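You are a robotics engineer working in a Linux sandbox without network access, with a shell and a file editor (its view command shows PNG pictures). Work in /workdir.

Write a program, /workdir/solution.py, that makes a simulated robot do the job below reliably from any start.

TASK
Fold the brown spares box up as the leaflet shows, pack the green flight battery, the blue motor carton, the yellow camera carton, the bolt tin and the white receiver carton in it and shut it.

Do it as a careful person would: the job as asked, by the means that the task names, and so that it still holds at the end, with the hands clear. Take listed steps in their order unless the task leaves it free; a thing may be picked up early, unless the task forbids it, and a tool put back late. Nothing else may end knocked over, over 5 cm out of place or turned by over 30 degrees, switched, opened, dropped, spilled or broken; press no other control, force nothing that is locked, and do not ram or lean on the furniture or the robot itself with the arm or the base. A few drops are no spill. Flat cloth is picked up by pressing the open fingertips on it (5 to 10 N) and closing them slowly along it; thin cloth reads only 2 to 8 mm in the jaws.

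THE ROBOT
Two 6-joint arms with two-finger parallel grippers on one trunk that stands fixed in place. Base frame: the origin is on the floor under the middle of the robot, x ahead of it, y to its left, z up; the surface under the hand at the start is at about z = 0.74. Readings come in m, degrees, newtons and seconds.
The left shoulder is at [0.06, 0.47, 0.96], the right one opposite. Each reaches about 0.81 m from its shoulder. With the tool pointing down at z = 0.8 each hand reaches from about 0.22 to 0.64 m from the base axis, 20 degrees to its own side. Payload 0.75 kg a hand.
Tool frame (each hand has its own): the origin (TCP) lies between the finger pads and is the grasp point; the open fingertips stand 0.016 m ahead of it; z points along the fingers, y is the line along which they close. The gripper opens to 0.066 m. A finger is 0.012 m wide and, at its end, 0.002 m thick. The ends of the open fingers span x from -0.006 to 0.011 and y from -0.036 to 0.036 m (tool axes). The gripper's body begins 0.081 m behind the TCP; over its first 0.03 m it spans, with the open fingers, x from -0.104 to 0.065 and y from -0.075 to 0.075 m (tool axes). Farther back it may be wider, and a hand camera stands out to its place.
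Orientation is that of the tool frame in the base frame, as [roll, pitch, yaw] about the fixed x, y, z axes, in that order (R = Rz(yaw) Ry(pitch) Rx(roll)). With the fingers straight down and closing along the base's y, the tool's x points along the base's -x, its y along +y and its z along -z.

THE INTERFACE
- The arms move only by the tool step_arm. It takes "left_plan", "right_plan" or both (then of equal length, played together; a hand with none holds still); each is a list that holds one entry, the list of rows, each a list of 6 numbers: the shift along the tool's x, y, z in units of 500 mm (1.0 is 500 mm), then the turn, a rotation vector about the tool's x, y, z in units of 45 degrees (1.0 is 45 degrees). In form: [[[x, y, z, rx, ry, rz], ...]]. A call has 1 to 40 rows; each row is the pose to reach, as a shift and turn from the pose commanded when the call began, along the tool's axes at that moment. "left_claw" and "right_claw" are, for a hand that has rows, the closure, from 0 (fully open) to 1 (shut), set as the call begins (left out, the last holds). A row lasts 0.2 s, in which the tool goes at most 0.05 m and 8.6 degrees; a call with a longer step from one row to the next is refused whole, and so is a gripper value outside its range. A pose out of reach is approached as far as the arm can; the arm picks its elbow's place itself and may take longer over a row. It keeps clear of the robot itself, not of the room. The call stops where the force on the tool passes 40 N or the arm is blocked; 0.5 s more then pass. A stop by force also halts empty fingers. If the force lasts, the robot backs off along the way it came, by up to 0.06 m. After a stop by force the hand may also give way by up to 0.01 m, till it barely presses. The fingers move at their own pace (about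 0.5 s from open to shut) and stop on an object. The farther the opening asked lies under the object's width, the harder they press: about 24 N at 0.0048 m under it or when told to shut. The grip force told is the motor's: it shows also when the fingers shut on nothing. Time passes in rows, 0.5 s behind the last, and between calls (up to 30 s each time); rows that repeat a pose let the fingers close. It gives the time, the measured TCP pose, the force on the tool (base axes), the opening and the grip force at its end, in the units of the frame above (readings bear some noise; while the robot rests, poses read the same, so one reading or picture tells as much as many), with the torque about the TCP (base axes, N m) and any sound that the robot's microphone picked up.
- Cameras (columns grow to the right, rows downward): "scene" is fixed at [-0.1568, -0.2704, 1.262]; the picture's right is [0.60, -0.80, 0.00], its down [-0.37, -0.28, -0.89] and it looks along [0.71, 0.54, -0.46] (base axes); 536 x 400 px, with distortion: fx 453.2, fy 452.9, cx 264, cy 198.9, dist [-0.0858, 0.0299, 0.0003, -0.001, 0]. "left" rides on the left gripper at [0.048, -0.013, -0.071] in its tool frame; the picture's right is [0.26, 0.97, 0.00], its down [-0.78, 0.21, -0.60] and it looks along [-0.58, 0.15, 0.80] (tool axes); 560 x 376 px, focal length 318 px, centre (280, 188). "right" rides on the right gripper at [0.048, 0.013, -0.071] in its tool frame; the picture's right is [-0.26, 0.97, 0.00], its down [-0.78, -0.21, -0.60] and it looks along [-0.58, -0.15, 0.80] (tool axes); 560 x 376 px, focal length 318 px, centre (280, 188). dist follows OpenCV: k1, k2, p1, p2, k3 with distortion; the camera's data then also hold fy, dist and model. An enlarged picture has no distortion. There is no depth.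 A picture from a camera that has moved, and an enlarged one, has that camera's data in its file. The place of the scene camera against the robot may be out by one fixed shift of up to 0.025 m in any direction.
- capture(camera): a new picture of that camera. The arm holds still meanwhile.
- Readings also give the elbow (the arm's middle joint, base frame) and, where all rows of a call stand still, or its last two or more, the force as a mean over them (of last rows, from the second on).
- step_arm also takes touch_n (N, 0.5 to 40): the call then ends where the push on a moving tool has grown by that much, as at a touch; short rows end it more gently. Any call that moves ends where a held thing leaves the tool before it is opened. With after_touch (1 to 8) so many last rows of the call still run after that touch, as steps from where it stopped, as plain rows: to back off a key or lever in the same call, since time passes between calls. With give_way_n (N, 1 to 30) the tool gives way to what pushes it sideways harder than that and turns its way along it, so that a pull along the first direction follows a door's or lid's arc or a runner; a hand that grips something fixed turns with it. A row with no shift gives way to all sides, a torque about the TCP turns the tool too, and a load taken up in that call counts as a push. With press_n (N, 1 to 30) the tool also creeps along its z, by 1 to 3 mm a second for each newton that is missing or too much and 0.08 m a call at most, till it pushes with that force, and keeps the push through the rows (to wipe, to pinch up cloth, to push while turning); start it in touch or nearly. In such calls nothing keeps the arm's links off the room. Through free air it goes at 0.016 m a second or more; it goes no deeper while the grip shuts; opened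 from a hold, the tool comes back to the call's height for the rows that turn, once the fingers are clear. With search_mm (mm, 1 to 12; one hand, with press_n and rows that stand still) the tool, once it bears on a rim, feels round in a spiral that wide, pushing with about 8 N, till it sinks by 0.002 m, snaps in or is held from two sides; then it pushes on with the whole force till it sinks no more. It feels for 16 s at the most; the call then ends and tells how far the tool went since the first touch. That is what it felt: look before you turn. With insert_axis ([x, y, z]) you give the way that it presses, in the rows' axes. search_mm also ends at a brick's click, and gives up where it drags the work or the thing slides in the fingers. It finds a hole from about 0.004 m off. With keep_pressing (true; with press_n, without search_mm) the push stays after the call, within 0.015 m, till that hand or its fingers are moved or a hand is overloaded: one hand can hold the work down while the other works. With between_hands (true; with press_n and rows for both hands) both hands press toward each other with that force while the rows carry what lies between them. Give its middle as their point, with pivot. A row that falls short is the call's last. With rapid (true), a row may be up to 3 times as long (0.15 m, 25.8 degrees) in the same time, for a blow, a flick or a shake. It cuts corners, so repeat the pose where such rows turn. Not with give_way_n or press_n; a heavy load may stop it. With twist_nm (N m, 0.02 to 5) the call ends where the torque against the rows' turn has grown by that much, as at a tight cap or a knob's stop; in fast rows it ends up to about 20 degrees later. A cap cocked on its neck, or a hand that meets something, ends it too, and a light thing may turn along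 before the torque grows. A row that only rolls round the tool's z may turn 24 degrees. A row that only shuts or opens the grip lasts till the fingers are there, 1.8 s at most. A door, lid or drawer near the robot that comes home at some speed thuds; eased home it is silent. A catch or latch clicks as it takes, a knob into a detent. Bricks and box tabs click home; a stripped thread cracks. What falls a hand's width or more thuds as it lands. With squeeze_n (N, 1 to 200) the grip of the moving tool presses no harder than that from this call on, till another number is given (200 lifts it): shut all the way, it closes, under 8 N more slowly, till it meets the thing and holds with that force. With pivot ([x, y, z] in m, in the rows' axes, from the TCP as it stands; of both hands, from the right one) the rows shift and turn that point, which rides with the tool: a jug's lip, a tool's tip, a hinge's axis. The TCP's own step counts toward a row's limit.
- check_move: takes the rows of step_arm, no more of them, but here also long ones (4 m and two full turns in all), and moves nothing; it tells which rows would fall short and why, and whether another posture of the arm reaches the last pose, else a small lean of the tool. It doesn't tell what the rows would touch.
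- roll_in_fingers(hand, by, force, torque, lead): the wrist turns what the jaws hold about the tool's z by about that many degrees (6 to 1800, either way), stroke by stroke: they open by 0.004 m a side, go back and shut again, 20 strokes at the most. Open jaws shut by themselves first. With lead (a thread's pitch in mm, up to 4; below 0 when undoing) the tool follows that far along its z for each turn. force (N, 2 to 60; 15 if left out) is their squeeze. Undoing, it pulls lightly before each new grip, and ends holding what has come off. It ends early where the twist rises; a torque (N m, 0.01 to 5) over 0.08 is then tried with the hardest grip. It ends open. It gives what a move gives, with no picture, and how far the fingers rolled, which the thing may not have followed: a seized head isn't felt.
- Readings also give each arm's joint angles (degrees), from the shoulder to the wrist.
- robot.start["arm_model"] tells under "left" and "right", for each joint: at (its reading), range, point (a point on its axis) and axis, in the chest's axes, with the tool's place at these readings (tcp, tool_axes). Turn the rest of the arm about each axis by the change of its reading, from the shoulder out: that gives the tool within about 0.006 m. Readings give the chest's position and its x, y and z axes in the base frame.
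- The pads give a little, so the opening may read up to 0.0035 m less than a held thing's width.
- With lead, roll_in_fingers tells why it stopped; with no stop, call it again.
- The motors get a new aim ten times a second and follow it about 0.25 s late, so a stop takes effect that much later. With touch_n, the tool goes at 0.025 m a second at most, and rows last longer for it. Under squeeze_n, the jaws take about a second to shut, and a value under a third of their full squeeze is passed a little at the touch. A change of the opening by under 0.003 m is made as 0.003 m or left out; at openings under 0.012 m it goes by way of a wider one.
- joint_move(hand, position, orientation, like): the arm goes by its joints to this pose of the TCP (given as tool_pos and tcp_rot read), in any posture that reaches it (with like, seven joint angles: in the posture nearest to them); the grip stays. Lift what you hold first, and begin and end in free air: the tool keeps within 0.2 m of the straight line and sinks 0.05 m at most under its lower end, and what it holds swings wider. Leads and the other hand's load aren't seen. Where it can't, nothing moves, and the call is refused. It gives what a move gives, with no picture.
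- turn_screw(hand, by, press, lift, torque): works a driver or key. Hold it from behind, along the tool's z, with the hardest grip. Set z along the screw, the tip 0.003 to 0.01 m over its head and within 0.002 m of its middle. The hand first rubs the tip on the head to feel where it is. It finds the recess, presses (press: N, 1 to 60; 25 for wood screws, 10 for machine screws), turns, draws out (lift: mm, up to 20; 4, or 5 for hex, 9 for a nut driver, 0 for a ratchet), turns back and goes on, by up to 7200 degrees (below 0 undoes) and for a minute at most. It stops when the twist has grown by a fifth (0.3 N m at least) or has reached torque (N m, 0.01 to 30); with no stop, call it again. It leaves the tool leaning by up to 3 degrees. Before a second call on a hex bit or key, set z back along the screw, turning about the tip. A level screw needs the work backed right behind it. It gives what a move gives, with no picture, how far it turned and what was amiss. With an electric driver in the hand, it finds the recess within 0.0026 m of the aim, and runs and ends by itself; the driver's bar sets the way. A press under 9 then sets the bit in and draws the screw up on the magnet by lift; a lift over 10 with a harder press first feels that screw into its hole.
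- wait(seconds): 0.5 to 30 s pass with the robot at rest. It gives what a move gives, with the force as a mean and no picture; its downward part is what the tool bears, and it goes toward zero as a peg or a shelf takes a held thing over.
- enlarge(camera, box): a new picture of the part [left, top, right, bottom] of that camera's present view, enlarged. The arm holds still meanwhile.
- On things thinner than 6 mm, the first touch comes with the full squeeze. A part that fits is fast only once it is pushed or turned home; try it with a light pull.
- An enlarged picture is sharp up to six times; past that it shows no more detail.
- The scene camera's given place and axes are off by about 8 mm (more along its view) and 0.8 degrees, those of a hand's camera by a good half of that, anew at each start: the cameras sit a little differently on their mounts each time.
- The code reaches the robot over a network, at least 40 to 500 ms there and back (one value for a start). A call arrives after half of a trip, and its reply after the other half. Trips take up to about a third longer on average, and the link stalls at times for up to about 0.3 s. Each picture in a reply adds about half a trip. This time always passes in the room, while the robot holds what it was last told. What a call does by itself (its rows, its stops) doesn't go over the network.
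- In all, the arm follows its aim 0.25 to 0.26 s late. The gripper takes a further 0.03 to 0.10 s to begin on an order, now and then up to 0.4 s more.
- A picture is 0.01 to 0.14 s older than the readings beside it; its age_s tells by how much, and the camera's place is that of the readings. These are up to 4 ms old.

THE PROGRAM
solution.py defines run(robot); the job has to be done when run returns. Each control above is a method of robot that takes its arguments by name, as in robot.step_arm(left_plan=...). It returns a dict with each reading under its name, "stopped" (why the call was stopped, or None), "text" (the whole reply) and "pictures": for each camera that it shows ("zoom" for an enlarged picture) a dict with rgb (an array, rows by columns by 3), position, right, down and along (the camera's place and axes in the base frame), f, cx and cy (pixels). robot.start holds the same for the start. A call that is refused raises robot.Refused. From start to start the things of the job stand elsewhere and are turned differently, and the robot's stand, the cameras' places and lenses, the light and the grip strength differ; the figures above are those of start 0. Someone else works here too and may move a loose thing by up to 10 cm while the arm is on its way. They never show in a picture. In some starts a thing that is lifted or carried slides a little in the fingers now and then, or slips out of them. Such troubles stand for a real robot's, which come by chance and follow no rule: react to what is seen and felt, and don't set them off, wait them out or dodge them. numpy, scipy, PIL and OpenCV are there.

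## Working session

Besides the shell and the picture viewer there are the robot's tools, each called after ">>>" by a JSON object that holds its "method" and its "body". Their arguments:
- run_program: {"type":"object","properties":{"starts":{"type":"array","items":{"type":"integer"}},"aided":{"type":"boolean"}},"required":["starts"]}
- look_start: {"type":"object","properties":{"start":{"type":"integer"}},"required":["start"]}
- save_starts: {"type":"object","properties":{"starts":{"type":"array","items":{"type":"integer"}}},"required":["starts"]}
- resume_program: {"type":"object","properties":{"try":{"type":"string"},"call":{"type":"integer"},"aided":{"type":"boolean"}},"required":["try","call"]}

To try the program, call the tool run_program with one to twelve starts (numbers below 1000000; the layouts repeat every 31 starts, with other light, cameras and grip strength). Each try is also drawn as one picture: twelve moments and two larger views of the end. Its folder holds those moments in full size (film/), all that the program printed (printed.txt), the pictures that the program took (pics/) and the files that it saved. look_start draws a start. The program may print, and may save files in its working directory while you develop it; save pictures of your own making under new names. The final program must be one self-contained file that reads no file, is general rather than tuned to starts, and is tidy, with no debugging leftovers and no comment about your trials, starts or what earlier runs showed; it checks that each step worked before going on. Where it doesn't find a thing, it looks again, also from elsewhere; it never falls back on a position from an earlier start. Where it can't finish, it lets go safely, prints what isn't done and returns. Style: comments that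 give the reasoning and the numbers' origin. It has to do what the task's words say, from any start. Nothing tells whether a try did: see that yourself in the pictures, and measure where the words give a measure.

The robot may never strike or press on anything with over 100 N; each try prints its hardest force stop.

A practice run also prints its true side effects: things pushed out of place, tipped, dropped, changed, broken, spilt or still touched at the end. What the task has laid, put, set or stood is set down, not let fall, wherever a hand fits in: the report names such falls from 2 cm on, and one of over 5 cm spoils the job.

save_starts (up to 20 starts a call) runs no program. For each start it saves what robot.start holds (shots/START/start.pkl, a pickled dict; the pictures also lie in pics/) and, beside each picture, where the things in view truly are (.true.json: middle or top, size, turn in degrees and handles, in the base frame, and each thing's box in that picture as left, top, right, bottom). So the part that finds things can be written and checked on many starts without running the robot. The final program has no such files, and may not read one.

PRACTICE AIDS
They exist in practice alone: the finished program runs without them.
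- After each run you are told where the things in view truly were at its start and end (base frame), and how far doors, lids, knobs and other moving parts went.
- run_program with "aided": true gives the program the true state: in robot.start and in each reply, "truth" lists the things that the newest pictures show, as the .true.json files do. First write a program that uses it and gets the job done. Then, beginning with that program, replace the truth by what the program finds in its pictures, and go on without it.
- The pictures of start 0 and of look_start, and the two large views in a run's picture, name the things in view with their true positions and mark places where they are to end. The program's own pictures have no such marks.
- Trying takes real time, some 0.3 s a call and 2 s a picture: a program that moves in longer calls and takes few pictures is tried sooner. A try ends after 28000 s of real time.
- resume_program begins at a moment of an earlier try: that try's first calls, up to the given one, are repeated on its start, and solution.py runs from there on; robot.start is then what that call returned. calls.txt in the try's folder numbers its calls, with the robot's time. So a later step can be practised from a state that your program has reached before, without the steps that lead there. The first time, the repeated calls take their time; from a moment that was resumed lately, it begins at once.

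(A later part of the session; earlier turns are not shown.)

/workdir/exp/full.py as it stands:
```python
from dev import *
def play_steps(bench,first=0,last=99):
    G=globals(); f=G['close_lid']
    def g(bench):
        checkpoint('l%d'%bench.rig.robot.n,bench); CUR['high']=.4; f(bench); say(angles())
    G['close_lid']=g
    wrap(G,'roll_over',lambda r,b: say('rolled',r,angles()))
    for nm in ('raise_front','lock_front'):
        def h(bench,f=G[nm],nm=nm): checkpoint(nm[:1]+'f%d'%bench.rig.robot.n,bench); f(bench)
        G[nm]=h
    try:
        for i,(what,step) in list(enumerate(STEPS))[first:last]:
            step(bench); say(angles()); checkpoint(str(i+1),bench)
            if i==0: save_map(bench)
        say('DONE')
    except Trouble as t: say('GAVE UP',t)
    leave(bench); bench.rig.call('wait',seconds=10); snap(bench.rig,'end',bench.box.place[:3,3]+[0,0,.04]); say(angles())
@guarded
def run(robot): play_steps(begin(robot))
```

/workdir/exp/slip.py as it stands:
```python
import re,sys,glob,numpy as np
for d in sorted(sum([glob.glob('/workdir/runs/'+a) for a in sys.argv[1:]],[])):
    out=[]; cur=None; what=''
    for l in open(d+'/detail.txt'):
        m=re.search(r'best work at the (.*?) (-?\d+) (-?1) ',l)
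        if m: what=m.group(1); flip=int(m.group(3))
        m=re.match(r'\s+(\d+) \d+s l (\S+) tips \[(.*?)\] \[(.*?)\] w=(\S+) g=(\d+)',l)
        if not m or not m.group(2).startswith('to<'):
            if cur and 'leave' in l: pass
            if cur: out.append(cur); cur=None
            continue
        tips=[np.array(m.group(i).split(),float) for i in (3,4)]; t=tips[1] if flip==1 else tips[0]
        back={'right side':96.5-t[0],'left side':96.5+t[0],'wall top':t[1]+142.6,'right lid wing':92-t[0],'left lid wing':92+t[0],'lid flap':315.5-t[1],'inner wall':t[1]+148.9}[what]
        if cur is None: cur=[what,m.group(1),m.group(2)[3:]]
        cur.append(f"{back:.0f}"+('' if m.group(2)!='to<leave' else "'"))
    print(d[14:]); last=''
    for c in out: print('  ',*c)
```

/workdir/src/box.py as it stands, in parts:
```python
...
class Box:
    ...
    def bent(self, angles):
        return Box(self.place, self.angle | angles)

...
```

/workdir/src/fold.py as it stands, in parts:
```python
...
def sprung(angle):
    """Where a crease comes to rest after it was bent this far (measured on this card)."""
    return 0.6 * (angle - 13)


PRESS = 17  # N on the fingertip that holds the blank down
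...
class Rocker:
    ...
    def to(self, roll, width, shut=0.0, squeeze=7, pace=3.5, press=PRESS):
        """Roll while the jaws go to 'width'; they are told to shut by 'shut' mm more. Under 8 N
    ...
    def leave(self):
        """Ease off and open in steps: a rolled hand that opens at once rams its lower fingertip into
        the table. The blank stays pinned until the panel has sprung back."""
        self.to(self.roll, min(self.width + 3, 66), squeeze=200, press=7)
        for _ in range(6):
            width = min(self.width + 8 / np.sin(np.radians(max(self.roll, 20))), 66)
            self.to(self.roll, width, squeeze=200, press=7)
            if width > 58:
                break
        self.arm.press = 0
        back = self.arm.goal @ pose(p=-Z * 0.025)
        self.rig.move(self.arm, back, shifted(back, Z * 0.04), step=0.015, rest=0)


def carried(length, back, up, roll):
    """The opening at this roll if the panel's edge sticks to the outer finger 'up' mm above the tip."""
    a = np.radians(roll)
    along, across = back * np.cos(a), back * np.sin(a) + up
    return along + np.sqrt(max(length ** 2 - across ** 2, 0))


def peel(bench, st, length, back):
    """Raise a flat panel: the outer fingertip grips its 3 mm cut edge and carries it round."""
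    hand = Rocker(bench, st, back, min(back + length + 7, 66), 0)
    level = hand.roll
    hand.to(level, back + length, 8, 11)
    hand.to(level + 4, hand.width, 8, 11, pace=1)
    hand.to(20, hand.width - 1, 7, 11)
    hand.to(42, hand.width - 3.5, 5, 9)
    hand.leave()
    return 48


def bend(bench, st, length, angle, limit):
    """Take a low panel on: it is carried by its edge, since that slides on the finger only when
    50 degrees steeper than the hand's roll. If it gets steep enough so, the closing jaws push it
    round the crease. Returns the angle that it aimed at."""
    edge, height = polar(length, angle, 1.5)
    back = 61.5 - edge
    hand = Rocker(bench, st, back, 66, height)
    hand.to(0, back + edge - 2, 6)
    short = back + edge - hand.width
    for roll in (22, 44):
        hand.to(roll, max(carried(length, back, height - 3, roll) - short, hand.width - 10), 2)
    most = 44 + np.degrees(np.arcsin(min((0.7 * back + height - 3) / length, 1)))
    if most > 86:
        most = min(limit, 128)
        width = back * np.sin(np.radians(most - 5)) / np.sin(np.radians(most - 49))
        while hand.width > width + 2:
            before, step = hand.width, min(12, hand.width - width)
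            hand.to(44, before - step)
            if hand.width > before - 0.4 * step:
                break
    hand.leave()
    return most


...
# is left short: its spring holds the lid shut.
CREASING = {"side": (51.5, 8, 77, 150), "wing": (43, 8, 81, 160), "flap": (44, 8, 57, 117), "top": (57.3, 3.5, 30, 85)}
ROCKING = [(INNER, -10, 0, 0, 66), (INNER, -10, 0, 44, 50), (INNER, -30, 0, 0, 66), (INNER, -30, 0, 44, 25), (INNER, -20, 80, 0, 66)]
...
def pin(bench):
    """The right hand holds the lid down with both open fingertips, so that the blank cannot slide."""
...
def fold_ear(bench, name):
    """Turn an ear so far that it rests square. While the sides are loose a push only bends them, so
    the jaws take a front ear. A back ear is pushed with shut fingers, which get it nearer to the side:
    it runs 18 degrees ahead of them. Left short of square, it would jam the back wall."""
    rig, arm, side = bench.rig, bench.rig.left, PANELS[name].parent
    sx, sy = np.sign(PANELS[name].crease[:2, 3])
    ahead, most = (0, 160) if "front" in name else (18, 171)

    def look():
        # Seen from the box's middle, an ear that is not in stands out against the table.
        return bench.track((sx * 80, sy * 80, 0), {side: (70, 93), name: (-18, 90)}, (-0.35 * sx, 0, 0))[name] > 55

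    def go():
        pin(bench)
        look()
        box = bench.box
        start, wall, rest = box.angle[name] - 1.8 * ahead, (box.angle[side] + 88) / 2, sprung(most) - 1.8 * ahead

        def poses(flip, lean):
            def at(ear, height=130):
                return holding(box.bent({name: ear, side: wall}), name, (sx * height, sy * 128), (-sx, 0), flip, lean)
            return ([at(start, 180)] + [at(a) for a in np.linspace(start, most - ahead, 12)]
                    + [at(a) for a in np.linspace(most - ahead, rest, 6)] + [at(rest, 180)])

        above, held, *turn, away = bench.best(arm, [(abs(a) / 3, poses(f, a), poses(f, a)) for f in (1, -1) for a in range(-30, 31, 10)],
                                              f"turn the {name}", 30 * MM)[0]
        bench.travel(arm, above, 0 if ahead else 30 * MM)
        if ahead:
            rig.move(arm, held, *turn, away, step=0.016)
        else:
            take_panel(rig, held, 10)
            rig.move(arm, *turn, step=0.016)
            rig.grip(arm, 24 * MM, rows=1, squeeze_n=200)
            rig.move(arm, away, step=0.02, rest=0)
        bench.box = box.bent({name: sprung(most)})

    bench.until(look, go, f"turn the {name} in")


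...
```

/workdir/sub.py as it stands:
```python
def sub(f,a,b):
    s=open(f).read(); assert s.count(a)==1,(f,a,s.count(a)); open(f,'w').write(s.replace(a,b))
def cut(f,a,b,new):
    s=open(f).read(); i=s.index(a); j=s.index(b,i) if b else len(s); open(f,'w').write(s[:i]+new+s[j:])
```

View /workdir/m0.png

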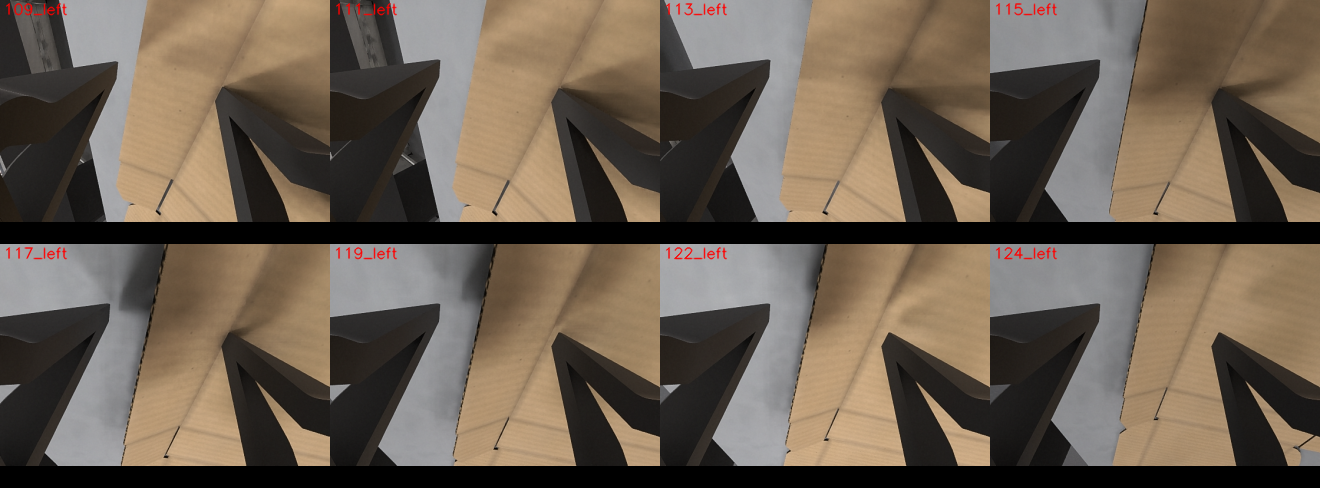

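```bash
cd /workdir && python3 - <<'E'
from sub import *
sub('src/fold.py','''        the table. The blank stays pinned until the panel has sprung back."""''','''        the table. The blank stays pinned until the panel has sprung back. A tip that has slid into
        the crease would lift the blank, unless the hand rolls upright first."""''')
sub('src/fold.py','''                break
        self.arm.press = 0
        back = self.arm.goal''','''                break
        self.to(15, 66, squeeze=200, pace=6, press=7)
        self.arm.press = 0
        back = self.arm.goal''')
sub('src/fold.py','hand.to(42, hand.width - 3.5, 5, 9)','hand.to(42, hand.width - 3.5, 5, 9, press=PRESS + 3)')
sub('src/fold.py','''    for roll in (22, 44):
        hand.to(roll, max(carried(length, back, height - 3, roll) - short, hand.width - 10), 2)''','''    for roll, press in ((22, PRESS), (44, PRESS + 3)):  # the steeper panel takes more of the load off the pin
        hand.to(roll, max(carried(length, back, height - 3, roll) - short, hand.width - 10), 2, press=press)''')
sub('src/fold.py','"wing": (43, 8, 81, 160)','"wing": (43, 8, 81, 168)')
sub('src/fold.py','''ahead, most = (0, 160) if "front" in name else (18, 171)''','''ahead, most, least = (0, 160, 58) if "front" in name else (18, 180, 86)''')
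sub('src/fold.py','''(-0.35 * sx, 0, 0))[name] > 55

    def go():
        pin(bench)''','''(-0.35 * sx, 0, 0))[name] > least

    def go():
        nonlocal least
        least -= 2  # an ear that will go no farther has to do
        pin(bench)''')
sub('src/fold.py','''f"turn the {name} in")''','''f"turn the {name} in", 4)''')
sub('src/fold.py',"bench.box = box.bent({name: sprung(most)})","bench.box = box.bent({name: min(sprung(most), 86)})")
E
./b exp/full.py
```

```text
(no output)
```

>>> {"method": "run_program", "body": {"starts": [0,1,3,5,9,12,16,20,22,28], "aided": true}}

```text
start 0: the program ran to its end; ended at 188 s after 86 calls; force stops 0; side effects: none; picture: runs/090_start0/film.png
truly, at the start (base frame, m): brown spares box middle [0.466, 0.405, 0.741], turned 174.0 degrees; green flight battery middle [0.514, -0.094, 0.76], turned -82.0 degrees; brown spares box inside top [0.466, 0.404, 0.743], turned 174.0 degrees; blue motor carton middle [0.384, -0.093, 0.759], turned -81.0 degrees; yellow camera carton middle [0.454, -0.137, 0.759], turned -90.0 degrees; bolt tin middle [0.58, -0.135, 0.756], turned -85.0 degrees; white receiver carton middle [0.618, -0.067, 0.756], turned -91.0 degrees; brown spares box right lid wing middle [0.331, 0.186, 0.741], turned to 0.0 degrees (shut 90.0, open 0.0); brown spares box lid middle [0.443, 0.177, 0.741], turned to 0.0 degrees (shut 90.0, open 0.0); brown spares box right back ear middle [0.333, 0.302, 0.741], turned to 0.0 degrees (shut 90.0, open 0.0); brown spares box lid flap middle [0.432, 0.07, 0.741], turned to 0.0 degrees (shut 90.0, open 0.0); brown spares box back wall middle [0.454, 0.289, 0.741], turned to -0.0 degrees (shut 90.0, open 0.0); brown spares box left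 lid wing middle [0.554, 0.162, 0.741], turned to 0.0 degrees (shut 90.0, open 0.0); brown spares box left back ear middle [0.576, 0.277, 0.741], turned to 0.0 degrees (shut 90.0, open 0.0); brown spares box right side middle [0.345, 0.418, 0.741], turned to 0.0 degrees (shut 90.0, open 0.0); picking board middle [0.501, -0.107, 0.743], turned -85.0 degrees
truly, at the end (base frame, m): brown spares box middle [0.466, 0.405, 0.741], turned 174.0 degrees; green flight battery middle [0.514, -0.094, 0.76], turned -82.0 degrees; brown spares box inside top [0.466, 0.404, 0.743], turned 174.0 degrees; blue motor carton middle [0.384, -0.093, 0.759], turned -81.0 degrees; yellow camera carton middle [0.454, -0.137, 0.759], turned -90.0 degrees; bolt tin middle [0.58, -0.135, 0.756], turned -85.0 degrees; white receiver carton middle [0.618, -0.067, 0.756], turned -91.0 degrees; black tray middle [0.489, -0.518, 0.757], turned -90.0 degrees; video goggles middle [0.464, -0.29, 0.766], turned -90.0 degrees; purple antenna middle [0.589, -0.32, 0.773], turned -90.0 degrees; brown spares box front wall middle [0.479, 0.522, 0.741], turned to -0.0 degrees (shut 90.0, open 0.0); brown spares box right side middle [0.345, 0.418, 0.741], turned to 0.0 degrees (shut 90.0, open 0.0); brown spares box wall top middle [0.482, 0.551, 0.741], turned to -0.0 degrees (shut 90.0, open 0.0); brown spares box right front ear middle [0.357, 0.535, 0.741], turned to -0.0 degrees (shut 90.0, open 0.0); brown spares box inner wall middle [0.485, 0.579, 0.741], turned to -0.0 degrees (shut 90.0, open 0.0); brown spares box back wall middle [0.454, 0.289, 0.741], turned to -0.0 degrees (shut 90.0, open 0.0)
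truly, parts that move: brown spares box right lid wing turns from 90 (shut) to 0 (open) degrees: 0 at the start, 0 to 0 on the way, 0 at the end; brown spares box lid turns from 90 (shut) to 0 (open) degrees: 0 at the start, 0 to 0 on the way, 0 at the end; brown spares box right back ear turns from 90 (shut) to 0 (open) degrees: 0 at the start, 0 to 0 on the way, 0 at the end; brown spares box lid flap turns from 90 (shut) to 0 (open) degrees: 0 at the start, 0 to 0 on the way, 0 at the end; brown spares box back wall turns from 90 (shut) to 0 (open) degrees: -0 at the start, -0 to -0 on the way, -0 at the end; brown spares box left lid wing turns from 90 (shut) to 0 (open) degrees: 0 at the start, 0 to 0 on the way, 0 at the end; brown spares box left back ear turns from 90 (shut) to 0 (open) degrees: 0 at the start, 0 to 0 on the way, 0 at the end; brown spares box right side turns from 90 (shut) to 0 (open) degrees: 0 at the start, 0 to 0 on the way, 0 at the end

start 1: the program ran to its end; ended at 1737 s after 902 calls; force stops 1, the hardest at 40 N; side effects: none; picture: runs/090_start1/film.png
truly, at the start (base frame, m): brown spares box middle [0.386, 0.277, 0.741], turned 167.0 degrees; green flight battery middle [0.452, -0.177, 0.76], turned -77.0 degrees; brown spares box inside top [0.386, 0.275, 0.743], turned 167.0 degrees; blue motor carton middle [0.322, -0.189, 0.759], turned -76.0 degrees; yellow camera carton middle [0.396, -0.227, 0.759], turned -85.0 degrees; bolt tin middle [0.521, -0.212, 0.756], turned -80.0 degrees; white receiver carton middle [0.553, -0.141, 0.756], turned -86.0 degrees; brown spares box lid flap middle [0.307, -0.051, 0.741], turned to 0.0 degrees (shut 90.0, open 0.0); picking board middle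 [0.44, -0.192, 0.743], turned -80.0 degrees; brown spares box back wall middle [0.359, 0.163, 0.741], turned to -0.0 degrees (shut 90.0, open 0.0); brown spares box right back ear middle [0.24, 0.192, 0.741], turned to 0.0 degrees (shut 90.0, open 0.0); brown spares box lid middle [0.332, 0.054, 0.741], turned to -0.0 degrees (shut 90.0, open 0.0); brown spares box left lid wing middle [0.441, 0.024, 0.741], turned to 0.0 degrees (shut 90.0, open 0.0); brown spares box right lid wing middle [0.223, 0.077, 0.741], turned to 0.0 degrees (shut 90.0, open 0.0); brown spares box right side middle [0.267, 0.305, 0.741], turned to -0.0 degrees (shut 90.0, open 0.0); video goggles middle [0.414, -0.39, 0.766], turned -90.0 degrees
truly, at the end (base frame, m): brown spares box middle [0.404, 0.426, 0.741], turned 179.0 degrees; brown spares box lid middle [0.404, 0.419, 0.791], turned to 92.8 degrees (shut 90.0, open 0.0); brown spares box wall top middle [0.406, 0.514, 0.793], turned to 81.3 degrees (shut 90.0, open 0.0); purple antenna middle [0.539, -0.42, 0.773], turned -90.0 degrees; brown spares box left lid wing middle [0.497, 0.42, 0.771], turned to 87.9 degrees (shut 90.0, open 0.0); brown spares box left side middle [0.501, 0.423, 0.767], turned to 89.4 degrees (shut 90.0, open 0.0); purple antenna middle [0.539, -0.36, 0.773], turned -90.0 degrees; brown spares box inner wall middle [0.406, 0.51, 0.768], turned to 97.8 degrees (shut 90.0, open 0.0); brown spares box front wall middle [0.406, 0.518, 0.767], turned to 89.5 degrees (shut 90.0, open 0.0); video goggles middle [0.414, -0.39, 0.766], turned -90.0 degrees; brown spares box back wall middle [0.402, 0.333, 0.767], turned to 88.1 degrees (shut 90.0, open 0.0); brown spares box right lid wing middle [0.311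, 0.425, 0.771], turned to 87.9 degrees (shut 90.0, open 0.0); brown spares box right front ear middle [0.339, 0.516, 0.767], turned to 89.6 degrees (shut 90.0, open 0.0); brown spares box right side middle [0.307, 0.428, 0.767], turned to 89.4 degrees (shut 90.0, open 0.0); brown spares box right back ear middle [0.334, 0.34, 0.767], turned to 90.3 degrees (shut 90.0, open 0.0); antenna holder middle [0.539, -0.39, 0.749], turned -90.0 degrees
truly, parts that move: brown spares box lid flap turns from 90 (shut) to 0 (open) degrees: 0 at the start, -0.1 to 121.6 on the way, 87.1 at the end; brown spares box back wall turns from 90 (shut) to 0 (open) degrees: -0 at the start, -0.1 to 90.5 on the way, 88.1 at the end; brown spares box right back ear turns from 90 (shut) to 0 (open) degrees: 0 at the start, -26.9 to 164.1 on the way, 90.3 at the end; brown spares box lid turns from 90 (shut) to 0 (open) degrees: -0 at the start, -2.7 to 92.8 on the way, 92.8 at the end; brown spares box left lid wing turns from 90 (shut) to 0 (open) degrees: 0 at the start, -0.1 to 157.7 on the way, 87.9 at the end; brown spares box right lid wing turns from 90 (shut) to 0 (open) degrees: 0 at the start, -0.1 to 160.3 on the way, 87.9 at the end; brown spares box right side turns from 90 (shut) to 0 (open) degrees: -0 at the start, -0.1 to 148.6 on the way, 89.4 at the end; brown spares box inner wall turns from 90 (shut) to 0 (open) degrees: -0 at the start, -0 to 109 on the way, 97.8 at the end

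start 3: the program ran to its end; ended at 200 s after 87 calls; force stops 0; side effects: none; picture: runs/090_start3/film.png
truly, at the start (base frame, m): brown spares box middle [0.49, 0.248, 0.741], turned 178.0 degrees; green flight battery middle [0.527, -0.215, 0.76], turned -75.0 degrees; brown spares box inside top [0.49, 0.246, 0.743], turned 178.0 degrees; blue motor carton middle [0.397, -0.23, 0.759], turned -74.0 degrees; yellow camera carton middle [0.472, -0.266, 0.759], turned -83.0 degrees; bolt tin middle [0.597, -0.248, 0.756], turned -78.0 degrees; white receiver carton middle [0.627, -0.177, 0.756], turned -84.0 degrees; black tray middle [0.489, -0.668, 0.757], turned -90.0 degrees; brown spares box right back ear middle [0.365, 0.135, 0.741], turned to 0.0 degrees (shut 90.0, open 0.0); brown spares box right lid wing middle [0.371, 0.019, 0.741], turned to 0.0 degrees (shut 90.0, open 0.0); brown spares box back wall middle [0.486, 0.131, 0.741], turned to -0.0 degrees (shut 90.0, open 0.0); brown spares box lid middle [0.483, 0.019, 0.741], turned to 0.0 degrees (shut 90.0, open 0.0); brown spares box right side middle [0.368, 0.252, 0.741], turned to 0.0 degrees (shut 90.0, open 0.0); brown spares box lid flap middle [0.48, -0.088, 0.741], turned to 0.0 degrees (shut 90.0, open 0.0); video goggles middle [0.465, -0.44, 0.766], turned -90.0 degrees; brown spares box left lid wing middle [0.595, 0.012, 0.741], turned to 0.0 degrees (shut 90.0, open 0.0)
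truly, at the end (base frame, m): brown spares box middle [0.49, 0.248, 0.741], turned 178.0 degrees; green flight battery middle [0.527, -0.215, 0.76], turned -75.0 degrees; brown spares box inside top [0.49, 0.246, 0.743], turned 178.0 degrees; blue motor carton middle [0.397, -0.23, 0.759], turned -74.0 degrees; yellow camera carton middle [0.472, -0.266, 0.759], turned -83.0 degrees; bolt tin middle [0.597, -0.248, 0.756], turned -78.0 degrees; white receiver carton middle [0.627, -0.177, 0.756], turned -84.0 degrees; video goggles middle [0.465, -0.44, 0.766], turned -90.0 degrees; purple antenna middle [0.589, -0.41, 0.773], turned -90.0 degrees; purple antenna middle [0.589, -0.47, 0.773], turned -90.0 degrees; brown spares box inner wall middle [0.495, 0.423, 0.741], turned to -0.0 degrees (shut 90.0, open 0.0); brown spares box wall top middle [0.494, 0.394, 0.741], turned to -0.0 degrees (shut 90.0, open 0.0); brown spares box front wall middle [0.493, 0.365, 0.741], turned to -0.0 degrees (shut 90.0, open 0.0); brown spares box right front ear middle [0.371, 0.369, 0.741], turned to -0.0 degrees (shut 90.0, open 0.0); antenna holder middle [0.589, -0.44, 0.749], turned -90.0 degrees; folded orange t-shirt middle [0.493, 0.632, 0.771], turned -89.0 degrees
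truly, parts that move: brown spares box right back ear turns from 90 (shut) to 0 (open) degrees: 0 at the start, 0 to 0 on the way, 0 at the end; brown spares box right lid wing turns from 90 (shut) to 0 (open) degrees: 0 at the start, 0 to 0 on the way, 0 at the end; brown spares box back wall turns from 90 (shut) to 0 (open) degrees: -0 at the start, -0 to -0 on the way, -0 at the end; brown spares box lid turns from 90 (shut) to 0 (open) degrees: 0 at the start, 0 to 0 on the way, 0 at the end; brown spares box right side turns from 90 (shut) to 0 (open) degrees: 0 at the start, 0 to 0 on the way, 0 at the end; brown spares box lid flap turns from 90 (shut) to 0 (open) degrees: 0 at the start, 0 to 0 on the way, 0 at the end; brown spares box left lid wing turns from 90 (shut) to 0 (open) degrees: 0 at the start, 0 to 0 on the way, 0 at the end; brown spares box inner wall turns from 90 (shut) to 0 (open) degrees: -0 at the start, -0 to -0 on the way, -0 at the end

start 5: the program ran to its end; ended at 1861 s after 984 calls; force stops 0; side effects: none; picture: runs/090_start5/film.png
truly, at the start (base frame, m): brown spares box middle [0.486, 0.33, 0.741], turned 165.0 degrees; green flight battery middle [0.526, -0.149, 0.76], turned -86.0 degrees; brown spares box inside top [0.486, 0.329, 0.743], turned 165.0 degrees; blue motor carton middle [0.396, -0.139, 0.759], turned -85.0 degrees; yellow camera carton middle [0.463, -0.188, 0.759], turned -94.0 degrees; bolt tin middle [0.589, -0.194, 0.756], turned -89.0 degrees; white receiver carton middle [0.632, -0.13, 0.756], turned -95.0 degrees; brown spares box lid flap middle [0.397, 0.006, 0.741], turned to 0.0 degrees (shut 90.0, open 0.0); picking board middle [0.512, -0.161, 0.743],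 turned -89.0 degrees; brown spares box right lid wing middle [0.316, 0.136, 0.741], turned to 0.0 degrees (shut 90.0, open 0.0); brown spares box right back ear middle [0.337, 0.25, 0.741], turned to 0.0 degrees (shut 90.0, open 0.0); brown spares box lid middle [0.425, 0.109, 0.741], turned to 0.0 degrees (shut 90.0, open 0.0); brown spares box back wall middle [0.455, 0.217, 0.741], turned to -0.0 degrees (shut 90.0, open 0.0); brown spares box left lid wing middle [0.532, 0.076, 0.741], turned to 0.0 degrees (shut 90.0, open 0.0); brown spares box right side middle [0.368, 0.363, 0.741], turned to 0.0 degrees (shut 90.0, open 0.0); video goggles middle [0.464, -0.39, 0.766], turned -90.0 degrees
truly, at the end (base frame, m): brown spares box middle [0.409, 0.428, 0.741], turned 176.0 degrees; brown spares box lid middle [0.408, 0.421, 0.793], turned to 92.1 degrees (shut 90.0, open 0.0); brown spares box wall top middle [0.415, 0.517, 0.793], turned to 80.5 degrees (shut 90.0, open 0.0); brown spares box left lid wing middle [0.501, 0.418, 0.773], turned to 87.8 degrees (shut 90.0, open 0.0); brown spares box left side middle [0.505, 0.421, 0.767], turned to 89.2 degrees (shut 90.0, open 0.0); video goggles middle [0.464, -0.39, 0.766], turned -90.0 degrees; brown spares box inner wall middle [0.415, 0.513, 0.769], turned to 98.6 degrees (shut 90.0, open 0.0); brown spares box front wall middle [0.415, 0.52, 0.767], turned to 89.5 degrees (shut 90.0, open 0.0); purple antenna middle [0.589, -0.42, 0.773], turned -90.0 degrees; brown spares box right lid wing middle [0.316, 0.432, 0.773], turned to 87.8 degrees (shut 90.0, open 0.0); brown spares box back wall middle [0.402, 0.336, 0.767], turned to 87.5 degrees (shut 90.0, open 0.0); brown spares box right front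 ear middle [0.348, 0.521, 0.767], turned to 89.6 degrees (shut 90.0, open 0.0); purple antenna middle [0.589, -0.36, 0.773], turned -90.0 degrees; brown spares box right side middle [0.312, 0.435, 0.767], turned to 89.2 degrees (shut 90.0, open 0.0); antenna holder middle [0.589, -0.39, 0.749], turned -90.0 degrees; black tray middle [0.489, -0.618, 0.757], turned -90.0 degrees
truly, parts that move: brown spares box lid flap turns from 90 (shut) to 0 (open) degrees: 0 at the start, -0.1 to 120.5 on the way, 87.6 at the end; brown spares box right lid wing turns from 90 (shut) to 0 (open) degrees: 0 at the start, -0.8 to 151.1 on the way, 87.8 at the end; brown spares box right back ear turns from 90 (shut) to 0 (open) degrees: 0 at the start, -10.1 to 164.6 on the way, 89.7 at the end; brown spares box lid turns from 90 (shut) to 0 (open) degrees: 0 at the start, -2.9 to 92.1 on the way, 92.1 at the end; brown spares box back wall turns from 90 (shut) to 0 (open) degrees: -0 at the start, -0.4 to 90.5 on the way, 87.5 at the end; brown spares box left lid wing turns from 90 (shut) to 0 (open) degrees: 0 at the start, -0.1 to 143.4 on the way, 87.8 at the end; brown spares box right side turns from 90 (shut) to 0 (open) degrees: 0 at the start, -0.1 to 142.3 on the way, 89.2 at the end; brown spares box right front ear turns from 90 (shut) to 0 (open) degrees: -0 at the start, -10 to 131 on the way, 89.6 at the end

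start 9: the program ran to its end; ended at 371 s after 220 calls; force stops 0; side effects: none; picture: runs/090_start9/film.png
truly, at the start (base frame, m): brown spares box middle [0.375, 0.359, 0.741], turned 179.0 degrees; green flight battery middle [0.493, -0.104, 0.76], turned -94.0 degrees; brown spares box inside top [0.375, 0.357, 0.743], turned 179.0 degrees; blue motor carton middle [0.365, -0.078, 0.759], turned -93.0 degrees; yellow camera carton middle [0.425, -0.135, 0.759], turned -102.0 degrees; bolt tin middle [0.55, -0.157, 0.756], turned -97.0 degrees; white receiver carton middle [0.601, -0.099, 0.756], turned -103.0 degrees; brown spares box back wall middle [0.372, 0.241, 0.741], turned to -0.0 degrees (shut 90.0, open 0.0); brown spares box lid middle [0.37, 0.129, 0.741], turned to 0.0 degrees (shut 90.0, open 0.0); picking board middle [0.478, -0.115, 0.743], turned -97.0 degrees; brown spares box lid flap middle [0.368, 0.022, 0.741], turned to 0.0 degrees (shut 90.0, open 0.0); brown spares box right lid wing middle [0.258, 0.128, 0.741], turned to 0.0 degrees (shut 90.0, open 0.0); brown spares box left lid wing middle [0.482, 0.124, 0.741], turned to 0.0 degrees (shut 90.0, open 0.0); brown spares box right back ear middle [0.25, 0.244, 0.741], turned to 0.0 degrees (shut 90.0, open 0.0); brown spares box left back ear middle [0.494, 0.239, 0.741], turned to 0.0 degrees (shut 90.0, open 0.0); video goggles middle [0.414, -0.34, 0.766], turned -90.0 degrees
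truly, at the end (base frame, m): brown spares box middle [0.377, 0.358, 0.741], turned 179.0 degrees; green flight battery middle [0.493, -0.104, 0.76], turned -94.0 degrees; brown spares box inside top [0.377, 0.356, 0.743], turned 179.0 degrees; blue motor carton middle [0.365, -0.078, 0.759], turned -93.0 degrees; yellow camera carton middle [0.425, -0.135, 0.759], turned -102.0 degrees; bolt tin middle [0.55, -0.157, 0.756], turned -97.0 degrees; white receiver carton middle [0.601, -0.099, 0.756], turned -103.0 degrees; purple antenna middle [0.539, -0.37, 0.773], turned -90.0 degrees; video goggles middle [0.414, -0.34, 0.766], turned -90.0 degrees; purple antenna middle [0.539, -0.31, 0.773], turned -90.0 degrees; brown spares box left front ear middle [0.502, 0.473, 0.742], turned to 0.0 degrees (shut 90.0, open 0.0); brown spares box front wall middle [0.38, 0.475, 0.742], turned to 0.0 degrees (shut 90.0, open 0.0); black tray middle [0.439, -0.568, 0.757], turned -90.0 degrees; brown spares box wall top middle [0.381, 0.504, 0.742], turned to -0.0 degrees (shut 90.0, open 0.0); antenna holder middle [0.539, -0.34, 0.749], turned -90.0 degrees; brown spares box left side middle [0.499, 0.355, 0.741], turned to -0.0 degrees (shut 90.0, open 0.0)
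truly, parts that move: brown spares box back wall turns from 90 (shut) to 0 (open) degrees: -0 at the start, -0.3 to -0 on the way, 0 at the end; brown spares box lid turns from 90 (shut) to 0 (open) degrees: 0 at the start, 0 to 0 on the way, -0 at the end; brown spares box lid flap turns from 90 (shut) to 0 (open) degrees: 0 at the start, 0 to 0 on the way, 0 at the end; brown spares box right lid wing turns from 90 (shut) to 0 (open) degrees: 0 at the start, 0 to 0 on the way, 0 at the end; brown spares box left lid wing turns from 90 (shut) to 0 (open) degrees: 0 at the start, 0 to 0 on the way, 0 at the end; brown spares box right back ear turns from 90 (shut) to 0 (open) degrees: 0 at the start, 0 to 0.4 on the way, 0.4 at the end; brown spares box left back ear turns from 90 (shut) to 0 (open) degrees: 0 at the start, 0 to 0 on the way, 0 at the end; brown spares box left front ear turns from 90 (shut) to 0 (open) degrees: -0 at the start, -0 to -0 on the way, 0 at the end

start 12: the program ran to its end; ended at 290 s after 162 calls; force stops 6, the hardest at 43 N; side effects: none; picture: runs/090_start12/film.png
truly, at the start (base frame, m): brown spares box middle [0.445, 0.226, 0.741], turned 173.0 degrees; green flight battery middle [0.484, -0.247, 0.76], turned -89.0 degrees; brown spares box inside top [0.445, 0.225, 0.743], turned 173.0 degrees; blue motor carton middle [0.355, -0.23, 0.759], turned -88.0 degrees; yellow camera carton middle [0.419, -0.283, 0.759], turned -97.0 degrees; bolt tin middle [0.544, -0.296, 0.756], turned -92.0 degrees; white receiver carton middle [0.591, -0.234, 0.756], turned -98.0 degrees; picking board middle [0.47, -0.259, 0.743], turned -92.0 degrees; brown spares box right lid wing middle [0.306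, 0.009, 0.741], turned to 0.0 degrees (shut 90.0, open 0.0); brown spares box right back ear middle [0.31, 0.125, 0.741], turned to 0.0 degrees (shut 90.0, open 0.0); brown spares box lid flap middle [0.405, -0.108, 0.741], turned to 0.0 degrees (shut 90.0, open 0.0); brown spares box lid middle [0.418, -0.001, 0.741], turned to 0.0 degrees (shut 90.0, open 0.0); brown spares box back wall middle [0.431, 0.11, 0.741], turned to -0.0 degrees (shut 90.0, open 0.0); brown spares box right side middle [0.324, 0.241, 0.741], turned to 0.0 degrees (shut 90.0, open 0.0); video goggles middle [0.415, -0.49, 0.766], turned -90.0 degrees; purple antenna middle [0.539, -0.46, 0.773], turned -90.0 degrees
truly, at the end (base frame, m): brown spares box middle [0.541, 0.198, 0.741], turned 168.0 degrees; green flight battery middle [0.484, -0.247, 0.76], turned -89.0 degrees; brown spares box inside top [0.54, 0.196, 0.743], turned 168.0 degrees; blue motor carton middle [0.355, -0.23, 0.759], turned -88.0 degrees; yellow camera carton middle [0.419, -0.283, 0.759], turned -97.0 degrees; bolt tin middle [0.544, -0.296, 0.756], turned -92.0 degrees; white receiver carton middle [0.591, -0.234, 0.756], turned -98.0 degrees; purple antenna middle [0.539, -0.46, 0.773], turned -90.0 degrees; purple antenna middle [0.539, -0.52, 0.773], turned -90.0 degrees; video goggles middle [0.415, -0.49, 0.766], turned -90.0 degrees; folded orange t-shirt middle [0.443, 0.582, 0.771], turned -89.0 degrees; antenna holder middle [0.539, -0.49, 0.749], turned -90.0 degrees; brown spares box right front ear middle [0.446, 0.338, 0.742], turned to 0.2 degrees (shut 90.0, open 0.0); folded orange t-shirt middle [0.452, 0.587, 0.75], turned -91.0 degrees; brown spares box inner wall middle [0.577, 0.368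, 0.742], turned to -0.0 degrees (shut 90.0, open 0.0); brown spares box wall top middle [0.571, 0.341, 0.742], turned to 0.0 degrees (shut 90.0, open 0.0)
truly, parts that move: brown spares box right lid wing turns from 90 (shut) to 0 (open) degrees: 0 at the start, 0 to 0 on the way, 0 at the end; brown spares box right back ear turns from 90 (shut) to 0 (open) degrees: 0 at the start, 0 to 0.5 on the way, 0.5 at the end; brown spares box lid flap turns from 90 (shut) to 0 (open) degrees: 0 at the start, 0 to 0 on the way, 0 at the end; brown spares box lid turns from 90 (shut) to 0 (open) degrees: 0 at the start, 0 to 0 on the way, -0 at the end; brown spares box back wall turns from 90 (shut) to 0 (open) degrees: -0 at the start, -0 to -0 on the way, 0 at the end; brown spares box right side turns from 90 (shut) to 0 (open) degrees: 0 at the start, 0 to 2.1 on the way, 0 at the end; brown spares box inner wall turns from 90 (shut) to 0 (open) degrees: -0 at the start, -0 to -0 on the way, -0 at the end; brown spares box left lid wing turns from 90 (shut) to 0 (open) degrees: 0 at the start, 0 to 0 on the way, 0 at the end

start 16: the program ran to its end; ended at 1691 s after 893 calls; force stops 0; side effects: none; picture: runs/090_start16/film.png
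truly, at the start (base frame, m): brown spares box middle [0.523, 0.231, 0.741], turned 178.0 degrees; green flight battery middle [0.515, -0.251, 0.76], turned -92.0 degrees; brown spares box inside top [0.523, 0.23, 0.743], turned 178.0 degrees; blue motor carton middle [0.386, -0.229, 0.759], turned -91.0 degrees; yellow camera carton middle [0.448, -0.284, 0.759], turned -100.0 degrees; bolt tin middle [0.573, -0.302, 0.756], turned -95.0 degrees; white receiver carton middle [0.622, -0.242, 0.756], turned -101.0 degrees; video goggles middle [0.464, -0.44, 0.766], turned -90.0 degrees; purple antenna middle [0.589, -0.41, 0.773], turned -90.0 degrees; purple antenna middle [0.589, -0.47, 0.773], turned -90.0 degrees; brown spares box right lid wing middle [0.405, 0.002, 0.741], turned to 0.0 degrees (shut 90.0, open 0.0); picking board middle [0.5, -0.262, 0.743], turned -95.0 degrees; brown spares box right back ear middle [0.398, 0.118, 0.741], turned to 0.0 degrees (shut 90.0, open 0.0); antenna holder middle [0.589, -0.44, 0.749], turned -90.0 degrees; brown spares box right side middle [0.401, 0.235, 0.741], turned to 0.0 degrees (shut 90.0, open 0.0); brown spares box lid middle [0.517, 0.002, 0.741], turned to 0.0 degrees (shut 90.0, open 0.0)
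truly, at the end (base frame, m): brown spares box middle [0.424, 0.414, 0.741], turned -126.0 degrees; green flight battery middle [0.374, 0.412, 0.757], turned 52.0 degrees; blue motor carton middle [0.422, 0.468, 0.756], turned 54.0 degrees; yellow camera carton middle [0.454, 0.392, 0.756], turned 53.0 degrees; white receiver carton middle [0.486, 0.438, 0.753], turned -124.0 degrees; brown spares box lid flap middle [0.61, 0.279, 0.93], turned to 56.8 degrees (shut 90.0, open 0.0); brown spares box left lid wing middle [0.618, 0.39, 0.857], turned to 83.1 degrees (shut 90.0, open 0.0); brown spares box lid middle [0.573, 0.306, 0.842], turned to 14.1 degrees (shut 90.0, open 0.0); brown spares box right lid wing middle [0.506, 0.237, 0.857], turned to 82.7 degrees (shut 90.0, open 0.0); brown spares box wall top middle [0.353, 0.467, 0.793], turned to 79.8 degrees (shut 90.0, open 0.0); brown spares box left side middle [0.481, 0.493, 0.767], turned to 88.7 degrees (shut 90.0, open 0.0); video goggles middle [0.464, -0.44, 0.766], turned -90.0 degrees; brown spares box inner wall middle [0.356, 0.464, 0.769], turned to 99.3 degrees (shut 90.0, open 0.0); brown spares box front wall middle [0.35, 0.469, 0.767], turned to 89.5 degrees (shut 90.0, open 0.0); purple antenna middle [0.589, -0.41, 0.773], turned -90.0 degrees; purple antenna middle [0.589, -0.47, 0.773], turned -90.0 degrees
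truly, parts that move: brown spares box right lid wing turns from 90 (shut) to 0 (open) degrees: 0 at the start, -3.5 to 159.9 on the way, 82.7 at the end; brown spares box right back ear turns from 90 (shut) to 0 (open) degrees: 0 at the start, -5.4 to 164.7 on the way, 89.5 at the end; brown spares box right side turns from 90 (shut) to 0 (open) degrees: 0 at the start, -0.1 to 138.8 on the way, 88.7 at the end; brown spares box lid turns from 90 (shut) to 0 (open) degrees: 0 at the start, -3.2 to 37.5 on the way, 14.1 at the end; brown spares box inner wall turns from 90 (shut) to 0 (open) degrees: -0 at the start, -0 to 110.3 on the way, 99.3 at the end; brown spares box right front ear turns from 90 (shut) to 0 (open) degrees: -0 at the start, -5.2 to 131.5 on the way, 89.6 at the end; brown spares box wall top turns from 90 (shut) to 0 (open) degrees: -0 at the start, -0 to 95 on the way, 79.8 at the end; brown spares box front wall turns from 90 (shut) to 0 (open) degrees: -0 at the start, -0.2 to 92.3 on the way, 89.5 at the end

start 20: the program ran to its end; ended at 1104 s after 616 calls; force stops 0; side effects: none; picture: runs/090_start20/film.png
truly, at the start (base frame, m): brown spares box middle [0.528, 0.352, 0.741], turned 155.0 degrees; green flight battery middle [0.488, -0.131, 0.76], turned -94.0 degrees; brown spares box inside top [0.527, 0.351, 0.743], turned 155.0 degrees; blue motor carton middle [0.36, -0.104, 0.759], turned -93.0 degrees; yellow camera carton middle [0.42, -0.162, 0.759], turned -102.0 degrees; bolt tin middle [0.544, -0.185, 0.756], turned -97.0 degrees; white receiver carton middle [0.595, -0.126, 0.756], turned -103.0 degrees; brown spares box right lid wing middle [0.329, 0.188, 0.741], turned to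 0.0 degrees (shut 90.0, open 0.0); brown spares box lid middle [0.432, 0.144, 0.741], turned to 0.0 degrees (shut 90.0, open 0.0); brown spares box lid flap middle [0.387, 0.046, 0.741], turned to 0.0 degrees (shut 90.0, open 0.0); brown spares box right back ear middle [0.368, 0.297, 0.741], turned to 0.0 degrees (shut 90.0, open 0.0); brown spares box back wall middle [0.479, 0.246, 0.741], turned to -0.0 degrees (shut 90.0, open 0.0); brown spares box left lid wing middle [0.532, 0.094, 0.741], turned to 0.0 degrees (shut 90.0, open 0.0); picking board middle [0.472, -0.142, 0.743], turned -97.0 degrees; video goggles middle [0.414, -0.34, 0.766], turned -90.0 degrees; brown spares box left back ear middle [0.59, 0.195, 0.741], turned to 0.0 degrees (shut 90.0, open 0.0)
truly, at the end (base frame, m): brown spares box middle [0.439, 0.347, 0.742], turned 177.0 degrees; green flight battery middle [0.488, -0.131, 0.76], turned -94.0 degrees; brown spares box inside top [0.439, 0.345, 0.743], turned 177.0 degrees; blue motor carton middle [0.36, -0.104, 0.759], turned -93.0 degrees; yellow camera carton middle [0.42, -0.162, 0.759], turned -102.0 degrees; bolt tin middle [0.544, -0.185, 0.756], turned -97.0 degrees; white receiver carton middle [0.595, -0.126, 0.756], turned -103.0 degrees; brown spares box inner wall middle [0.444, 0.446, 0.797], turned to 77.0 degrees (shut 90.0, open 0.0); brown spares box wall top middle [0.446, 0.469, 0.786], turned to 31.6 degrees (shut 90.0, open 0.0); brown spares box right front ear middle [0.372, 0.443, 0.772], turned to 81.5 degrees (shut 90.0, open 0.0); brown spares box left front ear middle [0.515, 0.435, 0.77], turned to 82.2 degrees (shut 90.0, open 0.0); brown spares box front wall middle [0.445, 0.454, 0.762], turned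 to 52.7 degrees (shut 90.0, open 0.0); purple antenna middle [0.539, -0.37, 0.773], turned -90.0 degrees; brown spares box left side middle [0.538, 0.341, 0.767], turned to 83.1 degrees (shut 90.0, open 0.0); brown spares box right side middle [0.338, 0.352, 0.767], turned to 80.0 degrees (shut 90.0, open 0.0); video goggles middle [0.414, -0.34, 0.766], turned -90.0 degrees
truly, parts that move: brown spares box right lid wing turns from 90 (shut) to 0 (open) degrees: 0 at the start, 0 to 0.5 on the way, 0.3 at the end; brown spares box lid turns from 90 (shut) to 0 (open) degrees: 0 at the start, -11.8 to 2.7 on the way, 0 at the end; brown spares box lid flap turns from 90 (shut) to 0 (open) degrees: 0 at the start, -0.1 to 12.6 on the way, 1.3 at the end; brown spares box right back ear turns from 90 (shut) to 0 (open) degrees: 0 at the start, -0.2 to 0.1 on the way, -0.1 at the end; brown spares box back wall turns from 90 (shut) to 0 (open) degrees: -0 at the start, -1 to 1 on the way, -0 at the end; brown spares box left lid wing turns from 90 (shut) to 0 (open) degrees: 0 at the start, 0 to 0.6 on the way, 0.3 at the end; brown spares box left back ear turns from 90 (shut) to 0 (open) degrees: 0 at the start, -19.2 to 0.4 on the way, -6.3 at the end; brown spares box right side turns from 90 (shut) to 0 (open) degrees: 0 at the start, -0.1 to 133.6 on the way, 80 at the end

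start 22: the program ran to its end; ended at 1561 s after 840 calls; force stops 0; side effects: none; picture: runs/090_start22/film.png
truly, at the start (base frame, m): brown spares box middle [0.469, 0.218, 0.741], turned -175.0 degrees; green flight battery middle [0.491, -0.273, 0.76], turned -80.0 degrees; brown spares box inside top [0.469, 0.216, 0.743], turned -175.0 degrees; blue motor carton middle [0.361, -0.277, 0.759], turned -79.0 degrees; yellow camera carton middle [0.432, -0.319, 0.759], turned -88.0 degrees; bolt tin middle [0.558, -0.312, 0.756], turned -83.0 degrees; white receiver carton middle [0.594, -0.243, 0.756], turned -89.0 degrees; brown spares box right back ear middle [0.357, 0.092, 0.741], turned to 0.0 degrees (shut 90.0, open 0.0); brown spares box right lid wing middle [0.376, -0.023, 0.741], turned to 0.0 degrees (shut 90.0, open 0.0); brown spares box right side middle [0.347, 0.208, 0.741], turned to 0.0 degrees (shut 90.0, open 0.0); brown spares box back wall middle [0.478, 0.101, 0.741], turned to -0.0 degrees (shut 90.0, open 0.0); brown spares box lid middle [0.487, -0.011, 0.741], turned to 0.0 degrees (shut 90.0, open 0.0); picking board middle [0.479, -0.287, 0.743], turned -83.0 degrees; brown spares box lid flap middle [0.496, -0.118, 0.741], turned to 0.0 degrees (shut 90.0, open 0.0); brown spares box right front ear middle [0.338, 0.325, 0.741], turned to -0.0 degrees (shut 90.0, open 0.0); brown spares box left back ear middle [0.6, 0.111, 0.741], turned to 0.0 degrees (shut 90.0, open 0.0)
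truly, at the end (base frame, m): brown spares box middle [0.411, 0.346, 0.741], turned 173.0 degrees; green flight battery middle [0.491, -0.273, 0.76], turned -80.0 degrees; brown spares box inside top [0.411, 0.344, 0.743], turned 173.0 degrees; blue motor carton middle [0.463, 0.368, 0.756], turned 173.0 degrees; yellow camera carton middle [0.432, -0.319, 0.759], turned -88.0 degrees; bolt tin middle [0.558, -0.312, 0.756], turned -83.0 degrees; white receiver carton middle [0.594, -0.243, 0.756], turned -89.0 degrees; brown spares box wall top middle [0.422, 0.434, 0.793], turned to 80.4 degrees (shut 90.0, open 0.0); purple antenna middle [0.539, -0.46, 0.773], turned -90.0 degrees; brown spares box inner wall middle [0.421, 0.43, 0.769], turned to 98.7 degrees (shut 90.0, open 0.0); brown spares box front wall middle [0.422, 0.437, 0.767], turned to 89.5 degrees (shut 90.0, open 0.0); brown spares box left front ear middle [0.489, 0.426, 0.768], turned to 89.6 degrees (shut 90.0, open 0.0); purple antenna middle [0.539, -0.52, 0.773], turned -90.0 degrees; video goggles middle [0.415, -0.49, 0.766], turned -90.0 degrees; brown spares box right front ear middle [0.354, 0.441, 0.768], turned to 89.6 degrees (shut 90.0, open 0.0); brown spares box left side middle [0.508, 0.335, 0.767], turned to 88.7 degrees (shut 90.0, open 0.0)
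truly, parts that move: brown spares box right back ear turns from 90 (shut) to 0 (open) degrees: 0 at the start, -18.4 to 163.2 on the way, 87.8 at the end; brown spares box right lid wing turns from 90 (shut) to 0 (open) degrees: 0 at the start, -0.1 to 147.6 on the way, 82.3 at the end; brown spares box right side turns from 90 (shut) to 0 (open) degrees: 0 at the start, -0.1 to 145.5 on the way, 88.7 at the end; brown spares box back wall turns from 90 (shut) to 0 (open) degrees: -0 at the start, -0.5 to 0.8 on the way, 0 at the end; brown spares box lid turns from 90 (shut) to 0 (open) degrees: 0 at the start, -0.1 to 1.2 on the way, 0 at the end; brown spares box lid flap turns from 90 (shut) to 0 (open) degrees: 0 at the start, -0.1 to 121.7 on the way, 64.9 at the end; brown spares box right front ear turns from 90 (shut) to 0 (open) degrees: -0 at the start, -18.3 to 131.3 on the way, 89.6 at the end; brown spares box left back ear turns from 90 (shut) to 0 (open) degrees: 0 at the start, -27.3 to 166.7 on the way, 90.2 at the end

start 28: the program ran to its end; ended at 1839 s after 957 calls; force stops 0; side effects: none; picture: runs/090_start28/film.png
truly, at the start (base frame, m): brown spares box middle [0.4, 0.272, 0.741], turned 179.0 degrees; green flight battery middle [0.465, -0.188, 0.76], turned 83.0 degrees; brown spares box inside top [0.4, 0.27, 0.743], turned 179.0 degrees; blue motor carton middle [0.591, -0.221, 0.759], turned 84.0 degrees; yellow camera carton middle [0.535, -0.161, 0.759], turned 75.0 degrees; bolt tin middle [0.412, -0.131, 0.756], turned 80.0 degrees; white receiver carton middle [0.358, -0.187, 0.756], turned 74.0 degrees; brown spares box right back ear middle [0.277, 0.157, 0.741], turned to 0.0 degrees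 (shut 90.0, open 0.0); brown spares box back wall middle [0.399, 0.155, 0.741], turned to -0.0 degrees (shut 90.0, open 0.0); brown spares box right lid wing middle [0.286, 0.041, 0.741], turned to 0.0 degrees (shut 90.0, open 0.0); brown spares box right side middle [0.278, 0.273, 0.741], turned to 0.0 degrees (shut 90.0, open 0.0); brown spares box lid middle [0.398, 0.043, 0.741], turned to 0.0 degrees (shut 90.0, open 0.0); brown spares box lid flap middle [0.397, -0.065, 0.741], turned to 0.0 degrees (shut 90.0, open 0.0); picking board middle [0.481, -0.178, 0.743], turned 80.0 degrees; brown spares box left back ear middle [0.521, 0.154, 0.741], turned to 0.0 degrees (shut 90.0, open 0.0); video goggles middle [0.414, -0.39, 0.766], turned -90.0 degrees
truly, at the end (base frame, m): brown spares box middle [0.402, 0.438, 0.741], turned 174.0 degrees; brown spares box lid middle [0.401, 0.431, 0.792], turned to 92.5 degrees (shut 90.0, open 0.0); brown spares box wall top middle [0.411, 0.526, 0.793], turned to 80.6 degrees (shut 90.0, open 0.0); purple antenna middle [0.539, -0.42, 0.773], turned -90.0 degrees; brown spares box left lid wing middle [0.494, 0.425, 0.772], turned to 87.8 degrees (shut 90.0, open 0.0); brown spares box left side middle [0.498, 0.428, 0.767], turned to 89.3 degrees (shut 90.0, open 0.0); purple antenna middle [0.539, -0.36, 0.773], turned -90.0 degrees; video goggles middle [0.414, -0.39, 0.766], turned -90.0 degrees; brown spares box inner wall middle [0.411, 0.522, 0.769], turned to 98.5 degrees (shut 90.0, open 0.0); brown spares box front wall middle [0.411, 0.529, 0.767], turned to 89.5 degrees (shut 90.0, open 0.0); brown spares box back wall middle [0.393, 0.346, 0.767], turned to 87.6 degrees (shut 90.0, open 0.0); brown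 spares box right lid wing middle [0.309, 0.443, 0.772], turned to 87.9 degrees (shut 90.0, open 0.0); brown spares box right side middle [0.306, 0.448, 0.767], turned to 89.3 degrees (shut 90.0, open 0.0); brown spares box right back ear middle [0.325, 0.357, 0.767], turned to 89.7 degrees (shut 90.0, open 0.0); antenna holder middle [0.539, -0.39, 0.749], turned -90.0 degrees; black tray middle [0.439, -0.618, 0.757], turned -90.0 degrees
truly, parts that move: brown spares box right back ear turns from 90 (shut) to 0 (open) degrees: 0 at the start, -19.8 to 163.4 on the way, 89.7 at the end; brown spares box back wall turns from 90 (shut) to 0 (open) degrees: -0 at the start, -0.3 to 90.5 on the way, 87.6 at the end; brown spares box right lid wing turns from 90 (shut) to 0 (open) degrees: 0 at the start, -0.1 to 149.1 on the way, 87.9 at the end; brown spares box right side turns from 90 (shut) to 0 (open) degrees: 0 at the start, -0.1 to 146.1 on the way, 89.3 at the end; brown spares box lid turns from 90 (shut) to 0 (open) degrees: 0 at the start, -2.9 to 92.5 on the way, 92.5 at the end; brown spares box lid flap turns from 90 (shut) to 0 (open) degrees: 0 at the start, -0.2 to 126.2 on the way, 87.2 at the end; brown spares box left back ear turns from 90 (shut) to 0 (open) degrees: 0 at the start, -28.9 to 165.4 on the way, 89.7 at the end; brown spares box inner wall turns from 90 (shut) to 0 (open) degrees: -0 at the start, -0 to 109.6 on the way, 98.5 at the end
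```

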